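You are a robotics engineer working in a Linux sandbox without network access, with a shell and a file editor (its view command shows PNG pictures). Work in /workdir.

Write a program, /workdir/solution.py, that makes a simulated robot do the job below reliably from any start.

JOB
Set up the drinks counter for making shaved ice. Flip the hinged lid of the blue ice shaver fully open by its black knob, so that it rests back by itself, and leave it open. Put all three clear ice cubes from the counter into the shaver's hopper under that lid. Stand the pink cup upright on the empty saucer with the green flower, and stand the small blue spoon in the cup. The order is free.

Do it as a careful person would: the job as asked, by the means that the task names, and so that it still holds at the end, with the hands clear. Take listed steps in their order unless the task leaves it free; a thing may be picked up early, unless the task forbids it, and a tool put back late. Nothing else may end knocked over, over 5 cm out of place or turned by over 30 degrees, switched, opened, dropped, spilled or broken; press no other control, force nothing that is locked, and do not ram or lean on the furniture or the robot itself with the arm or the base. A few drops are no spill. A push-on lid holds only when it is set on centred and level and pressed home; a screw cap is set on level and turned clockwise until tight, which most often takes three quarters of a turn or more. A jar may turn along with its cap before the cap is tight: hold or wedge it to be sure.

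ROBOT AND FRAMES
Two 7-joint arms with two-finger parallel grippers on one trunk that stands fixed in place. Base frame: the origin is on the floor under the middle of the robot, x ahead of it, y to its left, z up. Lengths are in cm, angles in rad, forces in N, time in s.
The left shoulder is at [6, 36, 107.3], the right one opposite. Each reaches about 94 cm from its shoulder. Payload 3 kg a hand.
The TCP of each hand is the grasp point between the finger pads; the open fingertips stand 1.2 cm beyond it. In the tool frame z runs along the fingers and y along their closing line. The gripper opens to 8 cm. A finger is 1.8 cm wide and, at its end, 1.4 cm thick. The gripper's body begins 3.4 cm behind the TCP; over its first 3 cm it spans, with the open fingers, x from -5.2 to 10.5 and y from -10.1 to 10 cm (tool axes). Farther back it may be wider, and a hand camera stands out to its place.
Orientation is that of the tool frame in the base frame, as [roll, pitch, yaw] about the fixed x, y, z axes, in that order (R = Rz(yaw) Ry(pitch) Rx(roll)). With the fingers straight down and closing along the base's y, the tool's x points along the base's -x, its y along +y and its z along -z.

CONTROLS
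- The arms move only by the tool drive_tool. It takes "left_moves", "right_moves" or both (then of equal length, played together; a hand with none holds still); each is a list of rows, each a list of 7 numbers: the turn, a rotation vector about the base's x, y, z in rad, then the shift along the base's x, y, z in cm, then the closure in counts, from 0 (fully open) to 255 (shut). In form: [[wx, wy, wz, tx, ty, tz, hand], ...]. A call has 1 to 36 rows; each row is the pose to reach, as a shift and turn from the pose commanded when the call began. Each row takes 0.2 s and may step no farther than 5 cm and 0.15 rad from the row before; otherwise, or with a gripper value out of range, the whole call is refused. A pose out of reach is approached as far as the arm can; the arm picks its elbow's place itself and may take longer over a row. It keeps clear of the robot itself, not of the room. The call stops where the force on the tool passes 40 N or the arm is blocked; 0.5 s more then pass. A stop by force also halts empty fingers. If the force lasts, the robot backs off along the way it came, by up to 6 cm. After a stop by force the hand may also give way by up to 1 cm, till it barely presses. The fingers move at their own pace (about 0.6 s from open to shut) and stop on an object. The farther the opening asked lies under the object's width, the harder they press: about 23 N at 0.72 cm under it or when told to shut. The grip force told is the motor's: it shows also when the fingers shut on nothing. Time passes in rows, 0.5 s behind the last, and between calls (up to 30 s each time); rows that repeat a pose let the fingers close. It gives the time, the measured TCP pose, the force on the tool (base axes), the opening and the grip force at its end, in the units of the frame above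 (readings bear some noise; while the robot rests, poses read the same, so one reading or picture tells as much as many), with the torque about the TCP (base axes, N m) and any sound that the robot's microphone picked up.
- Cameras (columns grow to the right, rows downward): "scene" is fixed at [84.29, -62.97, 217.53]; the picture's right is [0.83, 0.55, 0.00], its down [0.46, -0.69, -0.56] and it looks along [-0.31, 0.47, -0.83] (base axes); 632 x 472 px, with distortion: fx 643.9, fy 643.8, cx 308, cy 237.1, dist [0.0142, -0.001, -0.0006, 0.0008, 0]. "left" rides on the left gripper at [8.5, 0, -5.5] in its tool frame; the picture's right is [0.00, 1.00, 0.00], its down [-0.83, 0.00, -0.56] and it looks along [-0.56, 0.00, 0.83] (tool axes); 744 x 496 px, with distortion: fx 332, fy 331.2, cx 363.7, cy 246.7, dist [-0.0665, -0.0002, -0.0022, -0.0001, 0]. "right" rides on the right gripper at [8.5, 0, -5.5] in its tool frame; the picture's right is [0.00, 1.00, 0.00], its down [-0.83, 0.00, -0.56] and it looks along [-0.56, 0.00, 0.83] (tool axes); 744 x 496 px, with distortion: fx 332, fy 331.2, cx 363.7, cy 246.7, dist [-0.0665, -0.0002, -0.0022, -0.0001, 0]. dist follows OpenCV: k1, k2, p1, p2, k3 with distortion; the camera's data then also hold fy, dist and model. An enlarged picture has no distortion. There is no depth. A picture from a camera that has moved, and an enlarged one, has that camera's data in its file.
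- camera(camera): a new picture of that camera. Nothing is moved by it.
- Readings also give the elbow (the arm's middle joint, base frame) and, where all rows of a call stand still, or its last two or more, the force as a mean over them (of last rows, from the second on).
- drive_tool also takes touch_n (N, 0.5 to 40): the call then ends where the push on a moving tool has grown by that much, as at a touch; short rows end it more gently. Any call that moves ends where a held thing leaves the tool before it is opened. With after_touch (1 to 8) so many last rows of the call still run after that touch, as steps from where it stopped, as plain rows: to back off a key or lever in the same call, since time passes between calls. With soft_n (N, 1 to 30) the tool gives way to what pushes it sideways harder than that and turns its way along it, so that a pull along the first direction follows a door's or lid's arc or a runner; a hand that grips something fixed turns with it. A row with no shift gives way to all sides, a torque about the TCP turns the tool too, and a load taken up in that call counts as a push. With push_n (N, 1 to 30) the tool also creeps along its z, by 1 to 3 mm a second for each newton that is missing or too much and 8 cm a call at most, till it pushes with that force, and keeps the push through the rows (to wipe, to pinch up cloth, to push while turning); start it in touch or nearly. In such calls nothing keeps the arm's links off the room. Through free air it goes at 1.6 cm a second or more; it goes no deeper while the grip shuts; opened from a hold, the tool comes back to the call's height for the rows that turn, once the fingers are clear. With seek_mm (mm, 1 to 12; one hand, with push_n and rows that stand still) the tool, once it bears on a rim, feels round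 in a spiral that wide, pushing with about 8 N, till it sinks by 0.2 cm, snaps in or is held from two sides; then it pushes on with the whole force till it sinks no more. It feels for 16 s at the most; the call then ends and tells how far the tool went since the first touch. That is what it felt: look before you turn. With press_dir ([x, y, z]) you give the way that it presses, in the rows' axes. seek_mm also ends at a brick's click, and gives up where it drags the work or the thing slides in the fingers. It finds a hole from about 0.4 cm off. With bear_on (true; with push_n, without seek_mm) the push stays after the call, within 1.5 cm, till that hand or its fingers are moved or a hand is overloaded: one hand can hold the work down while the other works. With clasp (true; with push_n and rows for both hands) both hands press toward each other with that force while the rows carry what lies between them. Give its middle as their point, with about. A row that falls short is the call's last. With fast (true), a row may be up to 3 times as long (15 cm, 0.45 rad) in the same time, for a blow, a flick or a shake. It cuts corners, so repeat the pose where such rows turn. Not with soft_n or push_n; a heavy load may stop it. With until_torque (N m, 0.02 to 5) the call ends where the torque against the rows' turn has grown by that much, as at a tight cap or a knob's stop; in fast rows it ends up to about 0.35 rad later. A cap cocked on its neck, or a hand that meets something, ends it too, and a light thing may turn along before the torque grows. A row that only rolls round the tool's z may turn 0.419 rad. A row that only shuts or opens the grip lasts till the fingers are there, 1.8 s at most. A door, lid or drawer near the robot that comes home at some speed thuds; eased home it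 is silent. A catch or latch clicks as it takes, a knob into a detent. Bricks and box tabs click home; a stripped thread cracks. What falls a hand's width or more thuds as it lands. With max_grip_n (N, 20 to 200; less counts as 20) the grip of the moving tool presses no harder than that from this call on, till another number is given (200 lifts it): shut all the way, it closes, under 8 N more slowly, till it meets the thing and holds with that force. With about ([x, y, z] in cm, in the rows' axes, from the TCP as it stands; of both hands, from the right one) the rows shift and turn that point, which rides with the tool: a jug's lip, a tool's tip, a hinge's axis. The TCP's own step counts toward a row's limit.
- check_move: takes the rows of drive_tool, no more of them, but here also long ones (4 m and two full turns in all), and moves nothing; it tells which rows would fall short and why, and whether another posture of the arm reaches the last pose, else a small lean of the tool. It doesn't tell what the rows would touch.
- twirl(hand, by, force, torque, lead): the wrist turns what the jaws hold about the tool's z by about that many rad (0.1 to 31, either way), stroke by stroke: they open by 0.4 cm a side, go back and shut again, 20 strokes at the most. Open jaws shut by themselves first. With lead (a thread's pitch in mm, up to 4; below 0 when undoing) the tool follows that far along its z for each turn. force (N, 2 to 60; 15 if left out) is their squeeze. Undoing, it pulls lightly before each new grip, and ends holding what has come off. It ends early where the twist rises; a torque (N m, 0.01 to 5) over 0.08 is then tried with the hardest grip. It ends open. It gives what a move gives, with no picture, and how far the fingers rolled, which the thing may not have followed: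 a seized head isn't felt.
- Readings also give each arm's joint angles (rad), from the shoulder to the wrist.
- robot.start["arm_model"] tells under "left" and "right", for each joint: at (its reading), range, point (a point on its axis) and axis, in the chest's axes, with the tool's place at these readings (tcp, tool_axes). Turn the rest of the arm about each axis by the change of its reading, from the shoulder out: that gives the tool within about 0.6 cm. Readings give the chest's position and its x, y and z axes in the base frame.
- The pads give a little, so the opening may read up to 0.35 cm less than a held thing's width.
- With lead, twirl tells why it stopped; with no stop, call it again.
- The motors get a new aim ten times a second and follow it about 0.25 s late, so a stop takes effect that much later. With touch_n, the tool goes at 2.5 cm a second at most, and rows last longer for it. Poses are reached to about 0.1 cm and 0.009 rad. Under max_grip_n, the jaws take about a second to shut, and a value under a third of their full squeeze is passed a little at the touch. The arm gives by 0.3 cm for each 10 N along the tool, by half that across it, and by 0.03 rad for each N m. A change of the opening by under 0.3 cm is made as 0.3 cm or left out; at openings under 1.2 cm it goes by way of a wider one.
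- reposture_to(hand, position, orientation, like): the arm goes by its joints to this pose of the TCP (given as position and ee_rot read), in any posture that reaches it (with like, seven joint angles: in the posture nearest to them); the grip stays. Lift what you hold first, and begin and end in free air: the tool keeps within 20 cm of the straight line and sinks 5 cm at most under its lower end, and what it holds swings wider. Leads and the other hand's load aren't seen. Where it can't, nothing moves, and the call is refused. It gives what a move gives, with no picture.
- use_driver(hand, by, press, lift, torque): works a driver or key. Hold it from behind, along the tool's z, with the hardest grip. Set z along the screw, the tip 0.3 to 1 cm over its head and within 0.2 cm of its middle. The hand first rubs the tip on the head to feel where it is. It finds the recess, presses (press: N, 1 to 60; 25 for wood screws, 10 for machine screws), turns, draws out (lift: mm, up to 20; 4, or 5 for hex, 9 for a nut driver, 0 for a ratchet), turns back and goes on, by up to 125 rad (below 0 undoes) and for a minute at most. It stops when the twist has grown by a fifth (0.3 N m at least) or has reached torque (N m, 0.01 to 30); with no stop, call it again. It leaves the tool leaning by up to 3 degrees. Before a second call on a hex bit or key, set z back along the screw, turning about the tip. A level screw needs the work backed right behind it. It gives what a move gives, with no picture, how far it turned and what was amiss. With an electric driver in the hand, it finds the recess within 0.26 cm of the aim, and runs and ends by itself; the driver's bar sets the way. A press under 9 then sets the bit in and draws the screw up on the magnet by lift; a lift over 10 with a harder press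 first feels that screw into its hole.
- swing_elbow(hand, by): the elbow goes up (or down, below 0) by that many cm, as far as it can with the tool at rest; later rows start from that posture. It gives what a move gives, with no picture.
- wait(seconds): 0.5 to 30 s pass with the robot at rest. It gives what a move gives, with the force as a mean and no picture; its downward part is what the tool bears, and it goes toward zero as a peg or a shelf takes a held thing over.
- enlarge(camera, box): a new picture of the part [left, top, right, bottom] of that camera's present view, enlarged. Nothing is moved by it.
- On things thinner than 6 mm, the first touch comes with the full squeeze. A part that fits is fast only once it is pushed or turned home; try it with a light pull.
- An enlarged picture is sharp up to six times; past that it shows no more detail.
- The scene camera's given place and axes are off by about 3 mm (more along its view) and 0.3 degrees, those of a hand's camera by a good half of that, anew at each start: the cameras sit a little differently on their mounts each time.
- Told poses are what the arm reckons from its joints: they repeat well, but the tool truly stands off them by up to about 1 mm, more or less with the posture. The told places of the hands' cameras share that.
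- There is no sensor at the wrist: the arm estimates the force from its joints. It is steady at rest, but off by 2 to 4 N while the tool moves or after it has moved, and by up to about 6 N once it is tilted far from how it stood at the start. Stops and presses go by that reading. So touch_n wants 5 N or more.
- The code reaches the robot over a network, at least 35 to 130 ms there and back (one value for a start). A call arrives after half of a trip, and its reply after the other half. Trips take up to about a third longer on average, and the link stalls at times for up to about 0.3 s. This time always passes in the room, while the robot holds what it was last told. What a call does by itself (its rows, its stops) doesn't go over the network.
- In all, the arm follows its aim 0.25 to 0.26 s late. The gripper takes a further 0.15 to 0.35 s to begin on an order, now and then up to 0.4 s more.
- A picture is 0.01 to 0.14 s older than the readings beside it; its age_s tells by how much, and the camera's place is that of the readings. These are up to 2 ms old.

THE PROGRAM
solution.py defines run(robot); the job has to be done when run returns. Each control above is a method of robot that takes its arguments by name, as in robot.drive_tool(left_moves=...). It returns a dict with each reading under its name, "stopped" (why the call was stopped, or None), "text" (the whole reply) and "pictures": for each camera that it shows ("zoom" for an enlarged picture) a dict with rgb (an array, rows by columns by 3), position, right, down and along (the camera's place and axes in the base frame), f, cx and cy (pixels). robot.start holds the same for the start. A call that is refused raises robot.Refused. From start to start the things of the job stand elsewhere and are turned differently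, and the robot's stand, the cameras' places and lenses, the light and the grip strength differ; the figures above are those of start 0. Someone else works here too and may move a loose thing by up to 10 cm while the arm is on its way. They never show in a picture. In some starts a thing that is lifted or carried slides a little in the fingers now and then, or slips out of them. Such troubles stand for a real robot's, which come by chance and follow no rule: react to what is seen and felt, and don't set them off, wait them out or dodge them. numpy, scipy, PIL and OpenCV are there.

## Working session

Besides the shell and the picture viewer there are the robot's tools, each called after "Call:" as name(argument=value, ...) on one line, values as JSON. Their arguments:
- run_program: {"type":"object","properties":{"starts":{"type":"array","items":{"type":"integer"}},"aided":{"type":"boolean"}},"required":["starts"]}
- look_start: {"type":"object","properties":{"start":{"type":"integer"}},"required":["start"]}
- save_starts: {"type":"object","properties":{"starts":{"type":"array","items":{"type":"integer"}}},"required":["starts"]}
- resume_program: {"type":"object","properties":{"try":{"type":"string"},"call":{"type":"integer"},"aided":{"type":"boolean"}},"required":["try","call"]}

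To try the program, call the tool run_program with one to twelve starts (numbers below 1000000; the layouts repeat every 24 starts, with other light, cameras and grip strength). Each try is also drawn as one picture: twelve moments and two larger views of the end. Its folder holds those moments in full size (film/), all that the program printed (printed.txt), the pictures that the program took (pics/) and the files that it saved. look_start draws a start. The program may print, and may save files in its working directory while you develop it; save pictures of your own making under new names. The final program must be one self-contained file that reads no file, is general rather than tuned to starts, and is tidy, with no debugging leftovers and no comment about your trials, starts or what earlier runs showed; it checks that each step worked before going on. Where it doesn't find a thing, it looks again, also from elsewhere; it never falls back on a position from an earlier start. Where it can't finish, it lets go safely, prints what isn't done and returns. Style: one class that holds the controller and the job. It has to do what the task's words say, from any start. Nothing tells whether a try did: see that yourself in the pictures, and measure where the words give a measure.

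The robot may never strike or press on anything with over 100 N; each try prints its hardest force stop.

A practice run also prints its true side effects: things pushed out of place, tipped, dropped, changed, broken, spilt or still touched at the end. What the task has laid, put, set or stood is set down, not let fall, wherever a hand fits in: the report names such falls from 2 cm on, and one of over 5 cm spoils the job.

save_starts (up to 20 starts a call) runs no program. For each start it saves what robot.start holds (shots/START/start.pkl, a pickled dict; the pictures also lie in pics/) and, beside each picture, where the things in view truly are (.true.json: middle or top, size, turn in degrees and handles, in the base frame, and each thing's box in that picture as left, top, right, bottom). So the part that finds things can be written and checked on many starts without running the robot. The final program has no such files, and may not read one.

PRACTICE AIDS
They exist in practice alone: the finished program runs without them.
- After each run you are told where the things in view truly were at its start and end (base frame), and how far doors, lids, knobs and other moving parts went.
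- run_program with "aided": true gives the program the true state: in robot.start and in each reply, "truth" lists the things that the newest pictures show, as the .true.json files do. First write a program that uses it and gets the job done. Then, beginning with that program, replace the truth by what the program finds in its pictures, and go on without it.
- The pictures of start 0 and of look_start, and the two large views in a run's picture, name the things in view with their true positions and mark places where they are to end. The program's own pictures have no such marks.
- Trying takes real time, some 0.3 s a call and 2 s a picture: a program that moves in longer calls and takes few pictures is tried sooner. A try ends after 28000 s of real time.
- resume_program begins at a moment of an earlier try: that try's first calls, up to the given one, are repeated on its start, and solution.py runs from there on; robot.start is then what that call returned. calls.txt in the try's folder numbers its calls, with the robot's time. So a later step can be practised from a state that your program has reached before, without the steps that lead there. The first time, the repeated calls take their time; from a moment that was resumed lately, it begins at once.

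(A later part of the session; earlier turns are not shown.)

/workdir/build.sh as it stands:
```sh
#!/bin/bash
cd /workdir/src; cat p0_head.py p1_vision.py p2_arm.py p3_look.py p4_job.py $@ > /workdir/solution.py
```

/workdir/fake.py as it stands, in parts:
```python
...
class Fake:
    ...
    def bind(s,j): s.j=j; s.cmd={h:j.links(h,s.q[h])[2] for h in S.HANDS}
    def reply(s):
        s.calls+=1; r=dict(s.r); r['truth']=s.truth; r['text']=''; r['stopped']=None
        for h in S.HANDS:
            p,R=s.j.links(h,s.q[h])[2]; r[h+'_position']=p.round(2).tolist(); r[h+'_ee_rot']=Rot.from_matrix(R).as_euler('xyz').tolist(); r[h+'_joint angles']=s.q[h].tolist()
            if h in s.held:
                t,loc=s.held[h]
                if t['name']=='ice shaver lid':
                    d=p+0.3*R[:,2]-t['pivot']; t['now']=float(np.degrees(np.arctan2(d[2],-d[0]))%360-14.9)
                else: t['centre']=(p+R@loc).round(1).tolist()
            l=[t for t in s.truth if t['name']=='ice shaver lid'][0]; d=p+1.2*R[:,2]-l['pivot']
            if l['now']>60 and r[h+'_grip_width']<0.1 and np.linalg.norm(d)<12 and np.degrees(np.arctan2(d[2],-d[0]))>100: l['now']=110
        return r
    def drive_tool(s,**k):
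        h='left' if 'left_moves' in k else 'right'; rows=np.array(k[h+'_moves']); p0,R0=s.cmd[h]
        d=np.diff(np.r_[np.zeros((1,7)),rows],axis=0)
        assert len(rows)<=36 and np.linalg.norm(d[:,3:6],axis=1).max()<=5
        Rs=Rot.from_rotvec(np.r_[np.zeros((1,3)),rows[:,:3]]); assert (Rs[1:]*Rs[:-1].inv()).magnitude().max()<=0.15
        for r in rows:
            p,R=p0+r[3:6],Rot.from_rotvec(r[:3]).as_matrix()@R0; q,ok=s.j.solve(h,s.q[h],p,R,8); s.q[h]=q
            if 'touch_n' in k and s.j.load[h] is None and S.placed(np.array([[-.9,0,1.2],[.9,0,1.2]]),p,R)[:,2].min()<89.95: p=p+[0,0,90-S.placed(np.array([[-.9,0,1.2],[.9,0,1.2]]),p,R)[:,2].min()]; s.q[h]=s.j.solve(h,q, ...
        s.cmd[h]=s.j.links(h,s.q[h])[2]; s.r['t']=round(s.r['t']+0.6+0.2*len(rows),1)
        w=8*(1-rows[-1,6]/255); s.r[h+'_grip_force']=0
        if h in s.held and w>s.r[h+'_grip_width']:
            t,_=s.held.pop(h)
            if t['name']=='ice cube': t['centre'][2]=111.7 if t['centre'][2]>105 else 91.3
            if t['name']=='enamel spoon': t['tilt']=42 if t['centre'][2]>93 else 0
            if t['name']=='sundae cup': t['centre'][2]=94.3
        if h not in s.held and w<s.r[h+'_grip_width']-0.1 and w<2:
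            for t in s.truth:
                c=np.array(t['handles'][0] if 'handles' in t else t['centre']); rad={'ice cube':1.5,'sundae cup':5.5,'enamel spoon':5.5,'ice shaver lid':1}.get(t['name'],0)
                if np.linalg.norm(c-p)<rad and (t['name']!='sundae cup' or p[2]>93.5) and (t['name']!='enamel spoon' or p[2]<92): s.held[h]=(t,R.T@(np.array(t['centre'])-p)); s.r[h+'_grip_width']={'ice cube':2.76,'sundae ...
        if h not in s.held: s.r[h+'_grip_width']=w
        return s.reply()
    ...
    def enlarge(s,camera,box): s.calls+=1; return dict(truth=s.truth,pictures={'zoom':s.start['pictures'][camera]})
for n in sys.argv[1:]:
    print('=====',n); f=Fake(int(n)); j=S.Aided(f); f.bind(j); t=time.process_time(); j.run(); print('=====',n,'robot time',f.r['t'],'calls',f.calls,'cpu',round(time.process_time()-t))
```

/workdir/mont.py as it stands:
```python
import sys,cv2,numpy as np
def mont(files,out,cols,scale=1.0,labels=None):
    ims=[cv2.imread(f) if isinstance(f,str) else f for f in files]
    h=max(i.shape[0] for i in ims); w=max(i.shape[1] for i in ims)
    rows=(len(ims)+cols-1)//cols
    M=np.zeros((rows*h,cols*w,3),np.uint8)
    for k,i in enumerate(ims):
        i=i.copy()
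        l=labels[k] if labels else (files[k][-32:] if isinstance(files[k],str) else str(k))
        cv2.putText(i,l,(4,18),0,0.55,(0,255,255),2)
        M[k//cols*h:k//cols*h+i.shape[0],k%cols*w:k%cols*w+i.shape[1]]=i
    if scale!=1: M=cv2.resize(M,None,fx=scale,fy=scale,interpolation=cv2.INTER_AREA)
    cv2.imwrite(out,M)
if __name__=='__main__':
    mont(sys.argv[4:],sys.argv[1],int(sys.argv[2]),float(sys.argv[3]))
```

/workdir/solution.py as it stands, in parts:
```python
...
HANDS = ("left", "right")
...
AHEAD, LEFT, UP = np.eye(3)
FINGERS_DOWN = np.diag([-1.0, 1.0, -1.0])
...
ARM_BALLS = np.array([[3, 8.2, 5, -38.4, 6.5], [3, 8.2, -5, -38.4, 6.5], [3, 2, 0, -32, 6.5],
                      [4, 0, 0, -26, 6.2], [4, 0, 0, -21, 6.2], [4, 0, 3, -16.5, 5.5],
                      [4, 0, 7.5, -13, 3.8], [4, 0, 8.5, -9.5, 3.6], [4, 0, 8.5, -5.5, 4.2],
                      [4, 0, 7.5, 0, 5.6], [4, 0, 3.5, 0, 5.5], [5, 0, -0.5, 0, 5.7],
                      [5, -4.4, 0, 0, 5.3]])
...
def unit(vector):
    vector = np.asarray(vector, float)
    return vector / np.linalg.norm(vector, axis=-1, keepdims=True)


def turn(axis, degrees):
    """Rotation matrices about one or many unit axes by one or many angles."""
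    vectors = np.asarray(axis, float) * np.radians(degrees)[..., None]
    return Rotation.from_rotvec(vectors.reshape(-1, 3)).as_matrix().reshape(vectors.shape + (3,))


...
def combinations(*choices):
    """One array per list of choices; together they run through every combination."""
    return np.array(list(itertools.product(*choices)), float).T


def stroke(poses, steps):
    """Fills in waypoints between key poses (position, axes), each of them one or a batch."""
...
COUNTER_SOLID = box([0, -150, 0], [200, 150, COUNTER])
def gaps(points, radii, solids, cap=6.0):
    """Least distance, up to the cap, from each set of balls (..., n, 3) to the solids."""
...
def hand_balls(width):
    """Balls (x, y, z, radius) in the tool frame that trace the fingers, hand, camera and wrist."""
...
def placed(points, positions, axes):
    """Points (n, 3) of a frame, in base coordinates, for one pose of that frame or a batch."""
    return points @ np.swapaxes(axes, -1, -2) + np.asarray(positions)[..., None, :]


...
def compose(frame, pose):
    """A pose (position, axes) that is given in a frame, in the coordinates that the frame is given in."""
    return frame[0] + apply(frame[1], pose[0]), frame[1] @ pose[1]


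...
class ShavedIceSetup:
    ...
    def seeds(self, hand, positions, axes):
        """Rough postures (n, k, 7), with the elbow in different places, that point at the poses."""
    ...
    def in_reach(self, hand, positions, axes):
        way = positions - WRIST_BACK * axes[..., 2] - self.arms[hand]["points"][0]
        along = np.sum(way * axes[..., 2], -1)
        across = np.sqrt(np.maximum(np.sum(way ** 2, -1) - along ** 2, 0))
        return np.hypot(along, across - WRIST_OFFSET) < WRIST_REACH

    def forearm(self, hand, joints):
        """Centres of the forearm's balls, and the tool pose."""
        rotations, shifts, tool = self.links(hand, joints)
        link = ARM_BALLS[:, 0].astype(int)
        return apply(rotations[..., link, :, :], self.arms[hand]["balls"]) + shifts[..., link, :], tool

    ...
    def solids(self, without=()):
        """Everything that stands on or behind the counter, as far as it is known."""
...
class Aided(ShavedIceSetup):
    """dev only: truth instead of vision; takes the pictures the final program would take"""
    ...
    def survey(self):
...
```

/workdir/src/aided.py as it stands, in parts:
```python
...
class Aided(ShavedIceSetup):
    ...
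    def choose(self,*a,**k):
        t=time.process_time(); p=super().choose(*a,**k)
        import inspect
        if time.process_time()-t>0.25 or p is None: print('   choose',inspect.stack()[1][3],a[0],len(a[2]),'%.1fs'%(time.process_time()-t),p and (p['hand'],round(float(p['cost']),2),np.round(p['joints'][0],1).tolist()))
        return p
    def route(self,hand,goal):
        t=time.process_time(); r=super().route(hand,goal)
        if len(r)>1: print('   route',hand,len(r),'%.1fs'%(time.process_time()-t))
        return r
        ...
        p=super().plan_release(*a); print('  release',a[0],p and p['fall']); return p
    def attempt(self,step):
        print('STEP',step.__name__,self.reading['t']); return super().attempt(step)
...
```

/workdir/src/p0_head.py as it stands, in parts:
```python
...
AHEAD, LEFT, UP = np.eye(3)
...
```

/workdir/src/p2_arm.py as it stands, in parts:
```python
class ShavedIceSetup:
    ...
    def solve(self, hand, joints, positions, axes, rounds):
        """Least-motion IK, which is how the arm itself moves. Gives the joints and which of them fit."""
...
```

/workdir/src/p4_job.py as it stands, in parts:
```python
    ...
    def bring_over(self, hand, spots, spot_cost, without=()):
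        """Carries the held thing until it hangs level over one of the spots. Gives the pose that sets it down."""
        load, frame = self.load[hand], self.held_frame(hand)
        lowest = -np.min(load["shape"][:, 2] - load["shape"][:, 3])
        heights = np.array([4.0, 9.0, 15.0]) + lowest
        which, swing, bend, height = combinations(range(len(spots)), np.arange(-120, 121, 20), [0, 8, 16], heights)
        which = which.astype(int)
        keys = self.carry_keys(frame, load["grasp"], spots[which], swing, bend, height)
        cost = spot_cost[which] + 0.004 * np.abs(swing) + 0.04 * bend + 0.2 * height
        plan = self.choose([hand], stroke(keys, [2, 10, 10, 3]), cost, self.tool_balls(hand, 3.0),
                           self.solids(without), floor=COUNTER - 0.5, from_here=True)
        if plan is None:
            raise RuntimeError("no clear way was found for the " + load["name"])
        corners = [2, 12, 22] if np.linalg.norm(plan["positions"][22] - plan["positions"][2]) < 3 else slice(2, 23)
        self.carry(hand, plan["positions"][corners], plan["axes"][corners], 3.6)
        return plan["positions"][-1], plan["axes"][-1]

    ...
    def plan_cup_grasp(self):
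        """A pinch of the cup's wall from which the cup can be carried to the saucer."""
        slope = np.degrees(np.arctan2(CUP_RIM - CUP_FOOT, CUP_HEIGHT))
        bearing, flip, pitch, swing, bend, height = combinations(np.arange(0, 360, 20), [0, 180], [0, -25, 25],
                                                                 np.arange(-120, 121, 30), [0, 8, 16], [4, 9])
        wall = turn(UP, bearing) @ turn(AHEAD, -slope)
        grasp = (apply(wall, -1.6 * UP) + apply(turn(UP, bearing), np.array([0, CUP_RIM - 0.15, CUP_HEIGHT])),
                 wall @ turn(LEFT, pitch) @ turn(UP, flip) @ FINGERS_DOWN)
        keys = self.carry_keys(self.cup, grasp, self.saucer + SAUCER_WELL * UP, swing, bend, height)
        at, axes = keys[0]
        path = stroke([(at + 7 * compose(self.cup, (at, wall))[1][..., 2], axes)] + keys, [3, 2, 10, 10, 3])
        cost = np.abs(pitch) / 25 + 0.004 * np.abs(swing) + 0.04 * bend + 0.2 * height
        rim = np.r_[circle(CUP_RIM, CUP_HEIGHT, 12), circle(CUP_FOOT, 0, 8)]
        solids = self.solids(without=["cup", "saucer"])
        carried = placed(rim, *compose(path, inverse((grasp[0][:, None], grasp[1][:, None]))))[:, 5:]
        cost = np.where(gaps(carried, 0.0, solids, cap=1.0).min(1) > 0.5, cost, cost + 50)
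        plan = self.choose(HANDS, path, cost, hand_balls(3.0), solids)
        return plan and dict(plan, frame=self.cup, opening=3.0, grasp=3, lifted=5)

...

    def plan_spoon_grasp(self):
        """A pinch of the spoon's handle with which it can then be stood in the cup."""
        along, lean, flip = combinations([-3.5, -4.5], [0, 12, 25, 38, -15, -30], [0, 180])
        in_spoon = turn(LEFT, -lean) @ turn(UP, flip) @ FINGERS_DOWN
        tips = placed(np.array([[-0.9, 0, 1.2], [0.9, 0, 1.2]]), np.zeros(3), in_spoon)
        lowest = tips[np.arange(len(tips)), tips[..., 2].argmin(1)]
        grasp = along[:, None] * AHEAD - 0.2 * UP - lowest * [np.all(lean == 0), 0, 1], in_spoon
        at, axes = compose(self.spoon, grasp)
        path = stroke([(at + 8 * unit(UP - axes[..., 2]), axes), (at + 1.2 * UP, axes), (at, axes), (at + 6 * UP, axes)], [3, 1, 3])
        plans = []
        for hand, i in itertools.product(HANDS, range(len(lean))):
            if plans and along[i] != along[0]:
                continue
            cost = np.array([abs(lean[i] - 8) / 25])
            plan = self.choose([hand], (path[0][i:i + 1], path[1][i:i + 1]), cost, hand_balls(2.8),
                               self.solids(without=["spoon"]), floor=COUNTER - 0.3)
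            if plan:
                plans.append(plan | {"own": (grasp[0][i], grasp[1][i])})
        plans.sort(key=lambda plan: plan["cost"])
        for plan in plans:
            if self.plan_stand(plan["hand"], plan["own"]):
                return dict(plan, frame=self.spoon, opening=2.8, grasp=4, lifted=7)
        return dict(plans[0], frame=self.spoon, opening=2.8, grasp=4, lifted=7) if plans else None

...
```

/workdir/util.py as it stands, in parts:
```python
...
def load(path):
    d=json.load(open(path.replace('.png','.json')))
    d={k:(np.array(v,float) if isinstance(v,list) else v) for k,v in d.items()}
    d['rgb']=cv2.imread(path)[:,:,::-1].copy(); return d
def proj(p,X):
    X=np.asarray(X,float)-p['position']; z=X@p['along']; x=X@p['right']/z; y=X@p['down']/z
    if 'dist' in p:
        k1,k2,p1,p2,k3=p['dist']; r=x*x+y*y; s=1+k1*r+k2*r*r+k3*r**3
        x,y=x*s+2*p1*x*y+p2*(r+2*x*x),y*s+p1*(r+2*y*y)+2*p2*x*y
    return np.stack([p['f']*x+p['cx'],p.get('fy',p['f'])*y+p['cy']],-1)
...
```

View /workdir/start0/pics/000_scene.png

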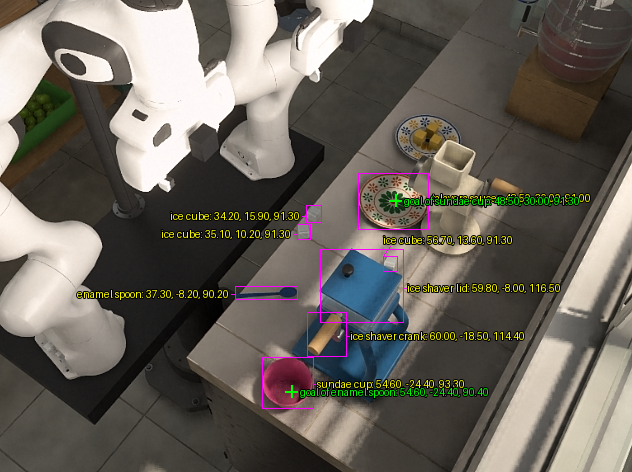

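```bash
cd /workdir && python3 - <<'E'
import re
p='src/p4_job.py'; s=open(p).read()
s=s.replace("heights = np.array([4.0, 9.0, 15.0]) + lowest","heights = np.array([3.2, 5.0, 9.0, 15.0]) + lowest")
s=s.replace("cost = spot_cost[which] + 0.004 * np.abs(swing) + 0.04 * bend + 0.2 * height","cost = spot_cost[which] + 0.004 * np.abs(swing) + 0.04 * bend + 0.2 * np.abs(height - heights[1])")
s=s.replace("np.arange(-120, 121, 30), [0, 8, 16], [4, 9])","np.arange(-120, 121, 30), [0, 8, 16], [3.2, 6])")
s=s.replace("cost = np.abs(pitch) / 25 + 0.004 * np.abs(swing) + 0.04 * bend + 0.2 * height","cost = np.abs(pitch) / 25 + 0.004 * np.abs(swing) + 0.04 * bend")
s=s.replace("""        lowest = tips[np.arange(len(tips)), tips[..., 2].argmin(1)]
        grasp = along[:, None] * AHEAD - 0.2 * UP - lowest * [np.all(lean == 0), 0, 1], in_spoon
""","""        grasp = np.c_[along - tips[..., 0].mean(1), np.zeros(len(tips)), -0.2 - tips[..., 2].min(1)], in_spoon
""")
open(p,'w').write(s)
p='src/aided.py'; s=open(p).read()
s=s.replace("if time.process_time()-t>0.25 or p is None:","if time.process_time()-t>1.0 or (p is None and inspect.stack()[1][3] not in('plan_stand','plan_spoon_grasp')):")
s=s.replace("if len(r)>1: print('   route'","if len(r)>3: print('   route'")
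s=s.replace("""    def attempt(self,step):""","""    def plan_spoon_grasp(self):
        p=super().plan_spoon_grasp(); print('  spoon grasp',p and (p['hand'],np.round(p['own'][0],1),np.round(p['own'][1][:,2],2),np.round(p['own'][1][:,0],2))); return p
    def attempt(self,step):""")
open(p,'w').write(s)
E
./build.sh aided.py; python3 fake.py 0 2>&1 | cut -c1-160 | sed -n '/set_cup/,$p' | head -30
```

```text
STEP set_cup 89.7
   choose plan_cup_grasp ('left', 'right') 5832 1.9s ('right', 1.94, [0.1, -0.2, -0.0, 2.5, 0.3, 0.8, 0.2])
   route right 4 0.0s
   choose plan_cup_grasp ('left', 'right') 5832 1.7s ('right', 1.68, [0.1, -0.2, -0.0, 2.5, 0.3, 0.8, 0.2])
  cup held [48.5 30.  96.5] [([48.5, 30.0, 96.5], 0)]
STEP stand_spoon 117.9
  spoon grasp ('left', array([-4. ,  0. ,  1.3]), array([ 0.42,  0.  , -0.91]), array([-0.91,  0.  , -0.42]))
  spoon grasp ('left', array([-4. ,  0. ,  1.3]), array([ 0.42,  0.  , -0.91]), array([-0.91,  0.  , -0.42]))
Setback: the fingers did not close on the spoon.
STEP stand_spoon 132.9
  spoon grasp ('left', array([-4. ,  0. ,  1.3]), array([ 0.42,  0.  , -0.91]), array([-0.91,  0.  , -0.42]))
  spoon grasp ('left', array([-4. ,  0. ,  1.3]), array([ 0.42,  0.  , -0.91]), array([-0.91,  0.  , -0.42]))
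Setback: the fingers did not close on the spoon.
STEP stand_spoon 142.3
  spoon grasp ('left', array([-4. ,  0. ,  1.3]), array([ 0.42,  0.  , -0.91]), array([-0.91,  0.  , -0.42]))
  spoon grasp ('left', array([-4. ,  0. ,  1.3]), array([ 0.42,  0.  , -0.91]), array([-0.91,  0.  , -0.42]))
Setback: the fingers did not close on the spoon.
STEP stand_spoon 151.7
  spoon grasp ('left', array([-4. ,  0. ,  1.3]), array([ 0.42,  0.  , -0.91]), array([-0.91,  0.  , -0.42]))
  spoon grasp ('left', array([-4. ,  0. ,  1.3]), array([ 0.42,  0.  , -0.91]), array([-0.91,  0.  , -0.42]))
Setback: the fingers did not close on the spoon.
STEP stand_spoon 161.1
  spoon grasp ('left', array([-4. ,  0. ,  1.3]), array([ 0.42,  0.  , -0.91]), array([-0.91,  0.  , -0.42]))
  spoon grasp ('left', array([-4. ,  0. ,  1.3]), array([ 0.42,  0.  , -0.91]), array([-0.91,  0.  , -0.42]))
Setback: the fingers did not close on the spoon.
STEP stand_spoon 170.5
  spoon grasp ('left', array([-4. ,  0. ,  1.3]), array([ 0.42,  0.  , -0.91]), array([-0.91,  0.  , -0.42]))
  spoon grasp ('left', array([-4. ,  0. ,  1.3]), array([ 0.42,  0.  , -0.91]), array([-0.91,  0.  , -0.42]))
Setback: the fingers did not close on the spoon.
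STEP stand_spoon 179.9
```

```bash
cd /workdir && python3 - <<'E'
import json
for c in('scene','left'):
    for t in json.load(open(f'shots/0/pics/000_{c}.true.json'))['things']:
        if 'spoon' in t['name']: print(t)
E
grep -n "def take" -A36 src/p4_job.py | sed -n 16,37p
```

```text
{'name': 'enamel spoon', 'centre': [37.3, -8.2, 90.2], 'size': [14.1, 2.8, 0.4], 'yaw': 38.0, 'tilt': 0, 'foot_top_z': [90.0, 90.4], 'box': [235, 286, 297, 299]}
{'name': 'enamel spoon', 'centre': [37.3, -8.2, 90.2], 'size': [14.1, 2.8, 0.4], 'yaw': 38.0, 'tilt': 0, 'foot_top_z': [90.0, 90.4], 'box': [193, 37, 266, 117]}
18-        hand, positions, axes = self.begin(plan, plan["opening"])
19-        grasp = plan["grasp"]
20-        if feel_counter:
21-            self.move(hand, positions[1:grasp], axes[1:grasp], 1.5, touch_n=8)
22-            self.glide(hand, positions[grasp] - 0.5 * UP, axes[grasp], 0.5, touch_n=5)
23-            touched = self.pose(hand)[0][2] - positions[grasp][2]
24-            if touched > 0.3:
25-                raise RuntimeError("the fingers landed on something above the counter")
26-            self.move(hand, positions[grasp] + (touched + 0.06) * UP, axes[grasp])
27-        else:
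28-            self.move(hand, positions[1:grasp + 1], axes[1:grasp + 1], 1.5, touch_n=8)
29-        if not widths[0] < self.grip(hand, 0.0) < widths[1]:
30-            self.grip(hand, plan["opening"])
31-            self.glide(hand, positions[grasp::-1], axes[grasp::-1], 1.5)
32-            raise RuntimeError("the fingers did not close on the %s" % name)
33-        self.hold(hand, name, plan["frame"], shape, widths)
34-        self.carry(hand, positions[grasp + 1:plan["lifted"] + 1], axes[grasp + 1:plan["lifted"] + 1], 1.5)
35-        return hand
36-
37-    def hold(self, hand, name, frame, shape, widths):
38-        """Notes that the hand holds a thing which now stands in this frame."""
39-        in_tool = compose(inverse(self.pose(hand)), frame)
```

```bash
cd /workdir && sed -i 's/^        if h not in s.held: s.r\[h+._grip_width.\]=w$/        if h not in s.held: s.r[h+"_grip_width"]=w\n        if os.environ.get("DBG"): print("DRV",h,np.round(p,2),round(w,2),s.r[h+"_grip_width"],list(s.held))/' fake.py && DBG=1 python3 fake.py 0 2>&1 | cut -c1-160 | sed -n '/stand_spoon/,$p' | head -14
```

```text
STEP stand_spoon 117.9
  spoon grasp ('left', array([-4. ,  0. ,  1.3]), array([ 0.42,  0.  , -0.91]), array([-0.91,  0.  , -0.42]))
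DRV left [ 44.57  30.   110.07] 2.79 2.792156862745098 []
  spoon grasp ('left', array([-4. ,  0. ,  1.3]), array([ 0.42,  0.  , -0.91]), array([-0.91,  0.  , -0.42]))
DRV left [ 32.78 -11.73  99.28] 2.79 2.792156862745098 []
DRV left [ 34.14 -10.67  92.67] 2.79 2.792156862745098 []
DRV left [ 34.14 -10.67  91.47] 2.79 2.792156862745098 []
DRV left [ 34.14 -10.67  92.03] 2.79 2.792156862745098 []
DRV left [ 34.14 -10.67  92.03] 0.0 0.0 []
DRV left [ 34.14 -10.67  92.03] 2.79 2.792156862745098 []
DRV left [ 32.78 -11.73  99.78] 2.79 2.792156862745098 []
Setback: the fingers did not close on the spoon.
STEP stand_spoon 132.9
  spoon grasp ('left', array([-4. ,  0. ,  1.3]), array([ 0.42,  0.  , -0.91]), array([-0.91,  0.  , -0.42]))
```

```bash
cd /workdir && python3 - <<'E'
s=open('fake.py').read()
s=s.replace("s.q[h]=s.j.solve(h,q,p,R,8)[0]; break","s.q[h]=s.j.solve(h,q,p,R,8)[0]; s.stop='touch'; break")
s=s.replace("r['stopped']=None","r['stopped']=getattr(s,'stop',None); s.stop=None")
open('fake.py','w').write(s)
E
cat > fakeall.sh <<'E'
#!/bin/bash
mkdir -p fk; echo $@ | tr ' ' '\n' | xargs -P2 -I{} sh -c 'timeout 250 python3 fake.py {} > fk/{}.txt 2>&1'
for n in $@; do echo "$n: $(grep -c Setback fk/$n.txt) setb; $(grep -c 'NOT DONE' fk/$n.txt) notdone; $(grep 'swing to' fk/$n.txt | tr -d '\n' | cut -c1-40); falls $(grep release fk/$n.txt | awk '{printf "%s%s ",substr($2,1,1),$3}' | cut -c1-80); $(tail -1 fk/$n.txt | cut -c7-100)"; done
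E
chmod +x fakeall.sh; ./fakeall.sh $(seq 0 23)
```

```text
0: 0 setb; 0 notdone;   swing to 110; falls l1.5 r1.0 r1.5 l1.0 r1.5 r1.25 l2.0 r1.5 r1.75 ; 0 robot time 151.4 calls 122 cpu 13
1: 8 setb; 1 notdone;   swing to 74; falls l1.75 r1.5 r1.5 l1.75 r1.75 r1.75 l2.25 r1.75 l1.25 r1.75 l2.0 r1.75 l2.0 r1.25 ; 1 robot time 148.5 calls 116 cpu 19
2: 0 setb; 0 notdone;   swing to 91; falls l1.5 r1.0 r0.75 l2.0 r1.5 r1.5 l1.75 r1.75 l1.5 ; 2 robot time 164.1 calls 126 cpu 12
3: 0 setb; 0 notdone;   swing to 74; falls l1.75 r1.5 r1.5 l1.75 r1.5 l1.25 l1.75 r1.75 r1.5 ; 3 robot time 171.4 calls 132 cpu 12
4: 0 setb; 0 notdone;   swing to 110; falls l1.5 r1.0 r1.0 l1.0 r1.5 r1.75 l1.5 r1.75 l1.5 ; 4 robot time 160.4 calls 125 cpu 10
5: 8 setb; 1 notdone;   swing to 110; falls l1.25 r1.25 l1.0 l1.5 r1.25 l1.5 l1.0 r2.5 l1.5 ; 5 robot time 149.9 calls 139 cpu 12
6: 8 setb; 1 notdone;   swing to 110; falls l1.5 r1.0 r1.0 l1.0 r1.5 r1.75 l1.5 r1.75 r1.25 ; 6 robot time 144.5 calls 131 cpu 12
7: 0 setb; 0 notdone;   swing to 110; falls l1.5 r1.0 r1.0 l1.0 r1.5 r1.75 l1.25 r1.75 l1.25 ; 7 robot time 142.9 calls 117 cpu 12
8: 16 setb; 2 notdone;   swing to 91; falls l1.5 r1.0 r1.0 l1.5 r1.25 r1.5 l1.25 r1.5 l1.25 r1.75 l1.5 r1.25 l1.5 r1.75 l1.5; 8 robot time 146.7 calls 128 cpu 19
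9: 8 setb; 1 notdone;   swing to 110; falls l1.5 r1.0 r1.0 l1.0 r1.5 r1.75 l1.25 r1.75 r1.25 ; 9 robot time 148.6 calls 134 cpu 12
10: 0 setb; 0 notdone;   swing to 110; falls l1.5 r1.0 r1.5 l1.0 r1.5 r1.25 l1.75 r1.5 r1.75 ; 10 robot time 147.2 calls 124 cpu 13
11: 0 setb; 0 notdone;   swing to 110; falls l1.5 r1.0 r1.0 l1.5 r1.5 r1.75 l1.75 r1.75 r1.25 ; 11 robot time 146.9 calls 123 cpu 12
12: 0 setb; 0 notdone;   swing to 91; falls l1.5 r1.0 r1.0 l2.0 r1.5 r1.75 l1.75 r1.75 l1.75 ; 12 robot time 158.8 calls 127 cpu 13
13: 0 setb; 0 notdone;   swing to 110; falls l1.5 r1.0 r1.0 l1.0 r1.5 l1.75 l1.25 r1.5 r1.25 ; 13 robot time 153.4 calls 119 cpu 12
14: 8 setb; 1 notdone;   swing to 110; falls l1.5 r1.0 r1.0 l1.0 r1.5 l1.75 l1.25 r1.5 r1.25 ; 14 robot time 161.9 calls 135 cpu 15
15: 0 setb; 0 notdone;   swing to 99; falls l1.75 r1.25 l1.5 l1.75 r2.0 l1.5 l2.0 r2.0 r1.75 ; 15 robot time 153.2 calls 124 cpu 13
16: 0 setb; 0 notdone;   swing to 91; falls l1.5 r1.0 r1.0 l1.5 r1.25 l1.0 l1.5 r1.0 l1.75 ; 16 robot time 164.2 calls 127 cpu 12
17: 8 setb; 1 notdone;   swing to 110; falls l1.5 r1.0 r1.0 l1.0 r1.5 r1.75 l1.5 r1.75 l1.5 ; 17 robot time 158.5 calls 137 cpu 12
18: 0 setb; 0 notdone;   swing to 91; falls l1.5 r1.0 l1.5 l1.75 r1.5 r1.5 l1.5 r2.0 l1.75 ; 18 robot time 156.0 calls 125 cpu 12
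19: 0 setb; 0 notdone;   swing to 110; falls l1.75 r1.5 r1.5 l1.75 r1.0 l1.25 l2.0 r1.5 r1.75 ; 19 robot time 154.0 calls 123 cpu 11
20: 0 setb; 0 notdone;   swing to 110; falls l1.25 r1.25 l1.0 l1.5 r1.25 l1.75 l1.25 r1.5 l1.25 ; 20 robot time 156.1 calls 126 cpu 12
21: 0 setb; 0 notdone;   swing to 71; falls p['left'] lNone r1.75 r1.5 l3.75 r1.5 r1.5 l3.5 r2.5 r2.25 ; 21 robot time 177.2 calls 134 cpu 11
22: 8 setb; 1 notdone;   swing to 76; falls l3.75 r1.75 r1.5 l3.75 r1.5 r1.5 l3.5 r1.75 r1.5 ; 22 robot time 169.9 calls 143 cpu 10
23: 0 setb; 0 notdone;   swing to 87; falls l1.5 r1.25 r1.5 l1.5 r1.5 r1.5 l2.0 r1.5 r1.75 ; 23 robot time 170.3 calls 132 cpu 11
```

```bash
cd /workdir && for n in 1 5 6 8 9 14 17 22; do echo "== $n"; grep -m1 -B7 Setback fk/$n.txt | cut -c1-150; grep "NOT DONE" fk/$n.txt; done
```

```text
== 1
STEP load_ice 97.4
  release left 2.25
  release right 1.75
   choose plan_cube_grasp ['right'] 936 0.0s None
   choose plan_cube_grasp ['right'] 936 0.0s None
   choose plan_cube_grasp ('left', 'right') 936 0.0s None
   choose plan_cube_grasp ('left', 'right') 936 0.0s None
Setback: no clear motion was found.
NOT DONE: all ice cubes are in the hopper.
== 5
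  cup held [43.5 25.  96.5] [([43.5, 25.0, 96.5], 0)]
STEP stand_spoon 124.9
  spoon grasp ('left', array([-3.7,  0. ,  1.2]), array([ 0.21,  0.  , -0.98]), array([ 0.98, -0.  ,  0.21]))
  spoon grasp ('left', array([-3.7,  0. ,  1.2]), array([ 0.21,  0.  , -0.98]), array([ 0.98, -0.  ,  0.21]))
   settle 136.8 left touch [41.8  3.3 90.9] [41.84, 3.29, 91.36] [0.0, 0.0, 0.0] 2.792156862745098 []
STEP stand_spoon 146.2
  spoon grasp None
Setback: no clear motion was found.
NOT DONE: the spoon stands in the cup.
== 6
  cup held [53.5 30.  96.5] [([53.5, 30.0, 96.5], 0)]
STEP stand_spoon 120.9
  spoon grasp ('left', array([-3.5,  0. ,  1. ]), array([ 0.,  0., -1.]), array([ 1., -0.,  0.]))
  spoon grasp ('left', array([-3.5,  0. ,  1. ]), array([ 0.,  0., -1.]), array([ 1., -0.,  0.]))
   settle 128.4 left touch [ 46.9 -13.5  90.7] [46.9, -13.52, 91.2] [0.0, 0.0, 0.0] 2.792156862745098 []
STEP stand_spoon 141.4
  spoon grasp None
Setback: no clear motion was found.
NOT DONE: the spoon stands in the cup.
== 8
STEP load_ice 92.5
  release left 1.25
  release right 1.5
   choose plan_cube_grasp ['left', 'right'] 936 0.1s None
   choose plan_cube_grasp ['left', 'right'] 936 0.0s None
   choose plan_cube_grasp ('left', 'right') 936 0.0s None
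   choose plan_cube_grasp ('left', 'right') 936 0.0s None
Setback: no clear motion was found.
NOT DONE: all ice cubes are in the hopper.
NOT DONE: the spoon stands in the cup.
== 9
  cup held [48.5 30.  96.5] [([48.5, 30.0, 96.5], 0)]
STEP stand_spoon 122.8
  spoon grasp ('right', array([-3.5,  0. ,  1. ]), array([ 0.,  0., -1.]), array([ 1., -0.,  0.]))
  spoon grasp ('right', array([-3.5,  0. ,  1. ]), array([ 0.,  0., -1.]), array([ 1., -0.,  0.]))
   settle 131.6 right touch [43.6 -5.4 90.7] [43.64, -5.43, 91.2] [0.0, 0.0, 0.0] 2.792156862745098 []
STEP stand_spoon 144.6
  spoon grasp None
Setback: no clear motion was found.
NOT DONE: the spoon stands in the cup.
== 14
  cup held [43.5 35.  96.5] [([43.5, 35.0, 96.5], 0)]
STEP stand_spoon 138.4
  spoon grasp ('left', array([-3.5,  0. ,  1. ]), array([ 0.,  0., -1.]), array([ 1., -0.,  0.]))
  spoon grasp ('left', array([-3.5,  0. ,  1. ]), array([ 0.,  0., -1.]), array([ 1., -0.,  0.]))
   settle 144.9 left touch [42.6 11.7 90.7] [42.57, 11.73, 91.2] [0.0, 0.0, 0.0] 2.792156862745098 []
STEP stand_spoon 157.9
  spoon grasp None
Setback: no clear motion was found.
NOT DONE: the spoon stands in the cup.
== 17
  cup held [53.5 30.  96.5] [([53.5, 30.0, 96.5], 0)]
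STEP stand_spoon 131.4
  spoon grasp ('left', array([-3.5,  0. ,  1. ]), array([ 0.,  0., -1.]), array([ 1., -0.,  0.]))
  spoon grasp ('left', array([-3.5,  0. ,  1. ]), array([ 0.,  0., -1.]), array([ 1., -0.,  0.]))
   settle 142.3 left touch [48.8  0.9 90.7] [48.76, 0.9, 91.2] [0.0, 0.0, 0.0] 2.792156862745098 []
STEP stand_spoon 155.3
  spoon grasp None
Setback: no clear motion was found.
NOT DONE: the spoon stands in the cup.
== 22
  cup held [66.4 25.  96.5] [([66.4, 25.0, 96.5], 0)]
STEP stand_spoon 146.8
  spoon grasp ('right', array([-4.2,  0. ,  1.3]), array([ 0.62,  0.  , -0.79]), array([ 0.79, -0.  ,  0.62]))
  spoon grasp ('right', array([-4.2,  0. ,  1.3]), array([ 0.62,  0.  , -0.79]), array([ 0.79, -0.  ,  0.62]))
   settle 153.2 right touch [ 62.4 -11.8  91. ] [62.4, -11.81, 91.5] [0.0, 0.0, 0.0] 2.792156862745098 []
STEP stand_spoon 166.2
  spoon grasp None
Setback: no clear motion was found.
NOT DONE: the spoon stands in the cup.
```

```bash
cd /workdir && sed -i 's/^for n in sys.argv\[1:\]:/for n in (sys.argv[1:] if __name__=="__main__" else []):/' fake.py && cat > d1.py <<'E'
from fake import *
from solution import *
import sys
f=Fake(int(sys.argv[1])); j=S.Aided(f); f.bind(j); j.survey(); j.lid=110
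cube=max(j.cubes,key=lambda c:c[0][0]); print(cube[0],j.front,j.shaver[0],j.grater[0])
face, twist, pitch, roll, steep = combinations([0, 90, 180, 270], [0, -14, 14], np.arange(-60, 61, 10),[0, -12, 12], [0, 1])
in_cube = turn(UP, face + twist) @ turn(AHEAD, roll) @ turn(LEFT, pitch) @ FINGERS_DOWN
at, axes = compose(cube, (-0.55 * in_cube[..., 2], in_cube))
above = at + 7.5 * unit(steep[:, None] * 1.5 * UP - axes[..., 2])
P,A=stroke([(above, axes), (at, axes)], [4]); b=hand_balls(5.0)
pts=placed(b[:,:3],P,A)
fl=(pts[...,2]-b[:,3]).min((1,2))>90.15
room=gaps(pts,b[:,3],j.solids(without=['cubes'])).min(1)
for h in HANDS:
    r=j.in_reach(h,P,A).all(1); ok=r&fl&(room>.35); print(h,r.sum(),(r&fl).sum(),ok.sum())
    for i in np.flatnonzero(ok)[:12]:
        q=j.seeds(h,P[i:i+1,-1],A[i:i+1,-1])[0]; q,fit=j.solve(h,q,P[i,-1],A[i,-1],30)
        rm=gaps(j.forearm(h,q)[0],ARM_BALLS[:,4],j.solids()+[COUNTER_SOLID])
        print('  ',face[i],twist[i],pitch[i],roll[i],steep[i],round(room[i],1),fit.astype(int),np.round(rm,1),np.round(q[:,3],2))
E
python3 d1.py 1; python3 d1.py 8
```

```text
[85.1 14.1 91.3] 31.5 [74.7 -3.  90. ] [78.7 35.  90. ]
left 330 56 0
right 0 0 0
[78.8 23.8 91.3] 26.5 [68.6 -3.  90. ] [72.6 35.  90. ]
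left 576 148 0
right 0 0 0
```

```bash
cd /workdir && cat > v1.py <<'E'
from util import *
import json,sys
from mont import mont
ims=[]
for n in (1,5,7,10,16,20):
    p=load(f'shots/{n}/pics/000_scene.png')
    T=json.load(open(f'shots/{n}/pics/000_scene.true.json'))['things']
    s=np.array([t for t in T if t['name']=='ice shaver lid'][0]['pivot'])-[5.7,0,26.4]
    c=proj(p,s+[0,0,13]); h=70
    M=np.array([[3,0,-3*(c[0]-h)],[0,3,-3*(c[1]-h)]]); im=cv2.warpAffine(p['rgb'][:,:,::-1],M,(6*h,6*h),flags=cv2.INTER_CUBIC)
    ims.append(im)
cv2.imwrite('v/a.png',np.vstack([np.hstack(ims[:3]),np.hstack(ims[3:])]))
E
python3 v1.py; ls runs/*/pics | head -70 | tr '\n' ' '
```

```text
runs/003_start0/pics: 000_left.json 000_left.png 000_right.json 000_right.png 000_scene.json 000_scene.png 002_right.json 002_right.png 003_zoom.json 003_zoom.png 008_right.json 008_right.png 009_zoom.json 009_zoom.png 013_right.json 013_right.png 014_zoom.json 014_zoom.png 020_right.json 020_right.png 021_zoom.json 021_zoom.png 023_right.json 023_right.png 024_zoom.json 024_zoom.png 030_left.json 030_left.png 031_zoom.json 031_zoom.png 034_left.json 034_left.png 036_left.json 036_left.png  runs/004_start0/pics: 000_left.json 000_left.png 000_right.json 000_right.png 000_scene.json 000_scene.png 020_right.json 020_right.png 026_right.json 026_right.png 031_left.json 031_left.png 034_left.json 034_left.png 037_left.json 037_left.png 039_left.json 039_left.png 044_left.json 044_left.png 045_zoom.json 045_zoom.png 050_left.json 050_left.png 053_left.json 053_left.png 056_left.json 056_left.png 058_left.json 058_left.png 063_left.json 063_left.png 064_zoom.json 
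```

View /workdir/v/a.png

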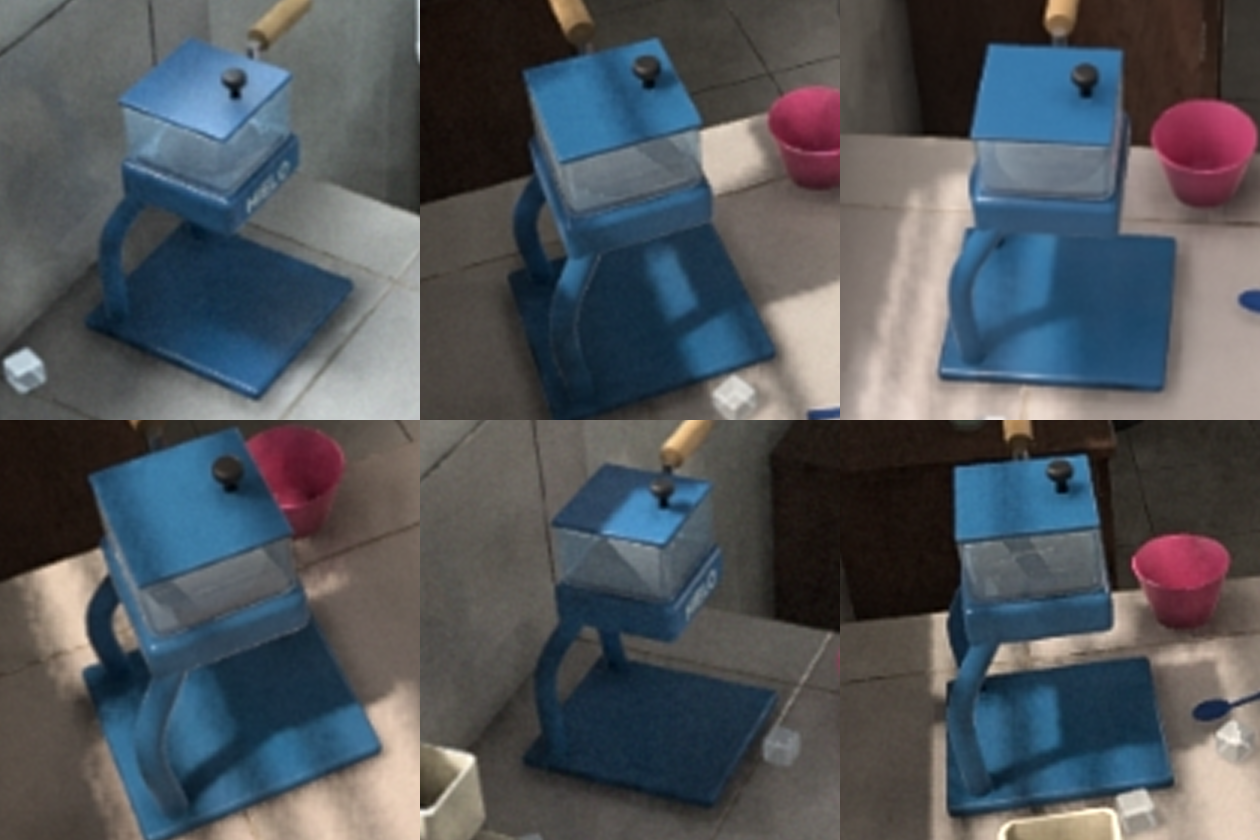

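```bash
cd /workdir && cat > v1.py <<'E'
from util import *
import json,sys
ims=[]
L=np.array([[7.2,6,1.4],[8.2,6,6],[8.0,6,10],[6.3,5.7,13.5],[4,5.2,15.8]])
for n in (1,5,7,10,16,20):
    p=load(f'shots/{n}/pics/000_scene.png')
    T=json.load(open(f'shots/{n}/pics/000_scene.true.json'))['things']
    s=np.array([t for t in T if t['name']=='ice shaver lid'][0]['pivot'])-[5.7,0,26.4]
    c=proj(p,s+[0,0,13]); h=70
    M=np.array([[3,0,-3*(c[0]-h)],[0,3,-3*(c[1]-h)]]); im=cv2.warpAffine(p['rgb'][:,:,::-1],M,(6*h,6*h),flags=cv2.INTER_CUBIC)
    im=(255*(im/255)**0.6).astype(np.uint8)
    def dr(P,col,closed=False): cv2.polylines(im,[((proj(p,s+P)-c+h)*3).round().astype(np.int32)],closed,col,1)
    dr(L,(0,255,255)); dr(L*[1,-1,1],(0,255,255)); dr(np.array([[10,9,1.4],[10,-9,1.4],[-10,-9,1.4],[-10,9,1.4]]),(0,0,255),True)
    ims.append(im)
cv2.imwrite('v/a.png',np.vstack([np.hstack(ims[:3]),np.hstack(ims[3:])]))
E
python3 v1.py
```

```text
(no output)
```

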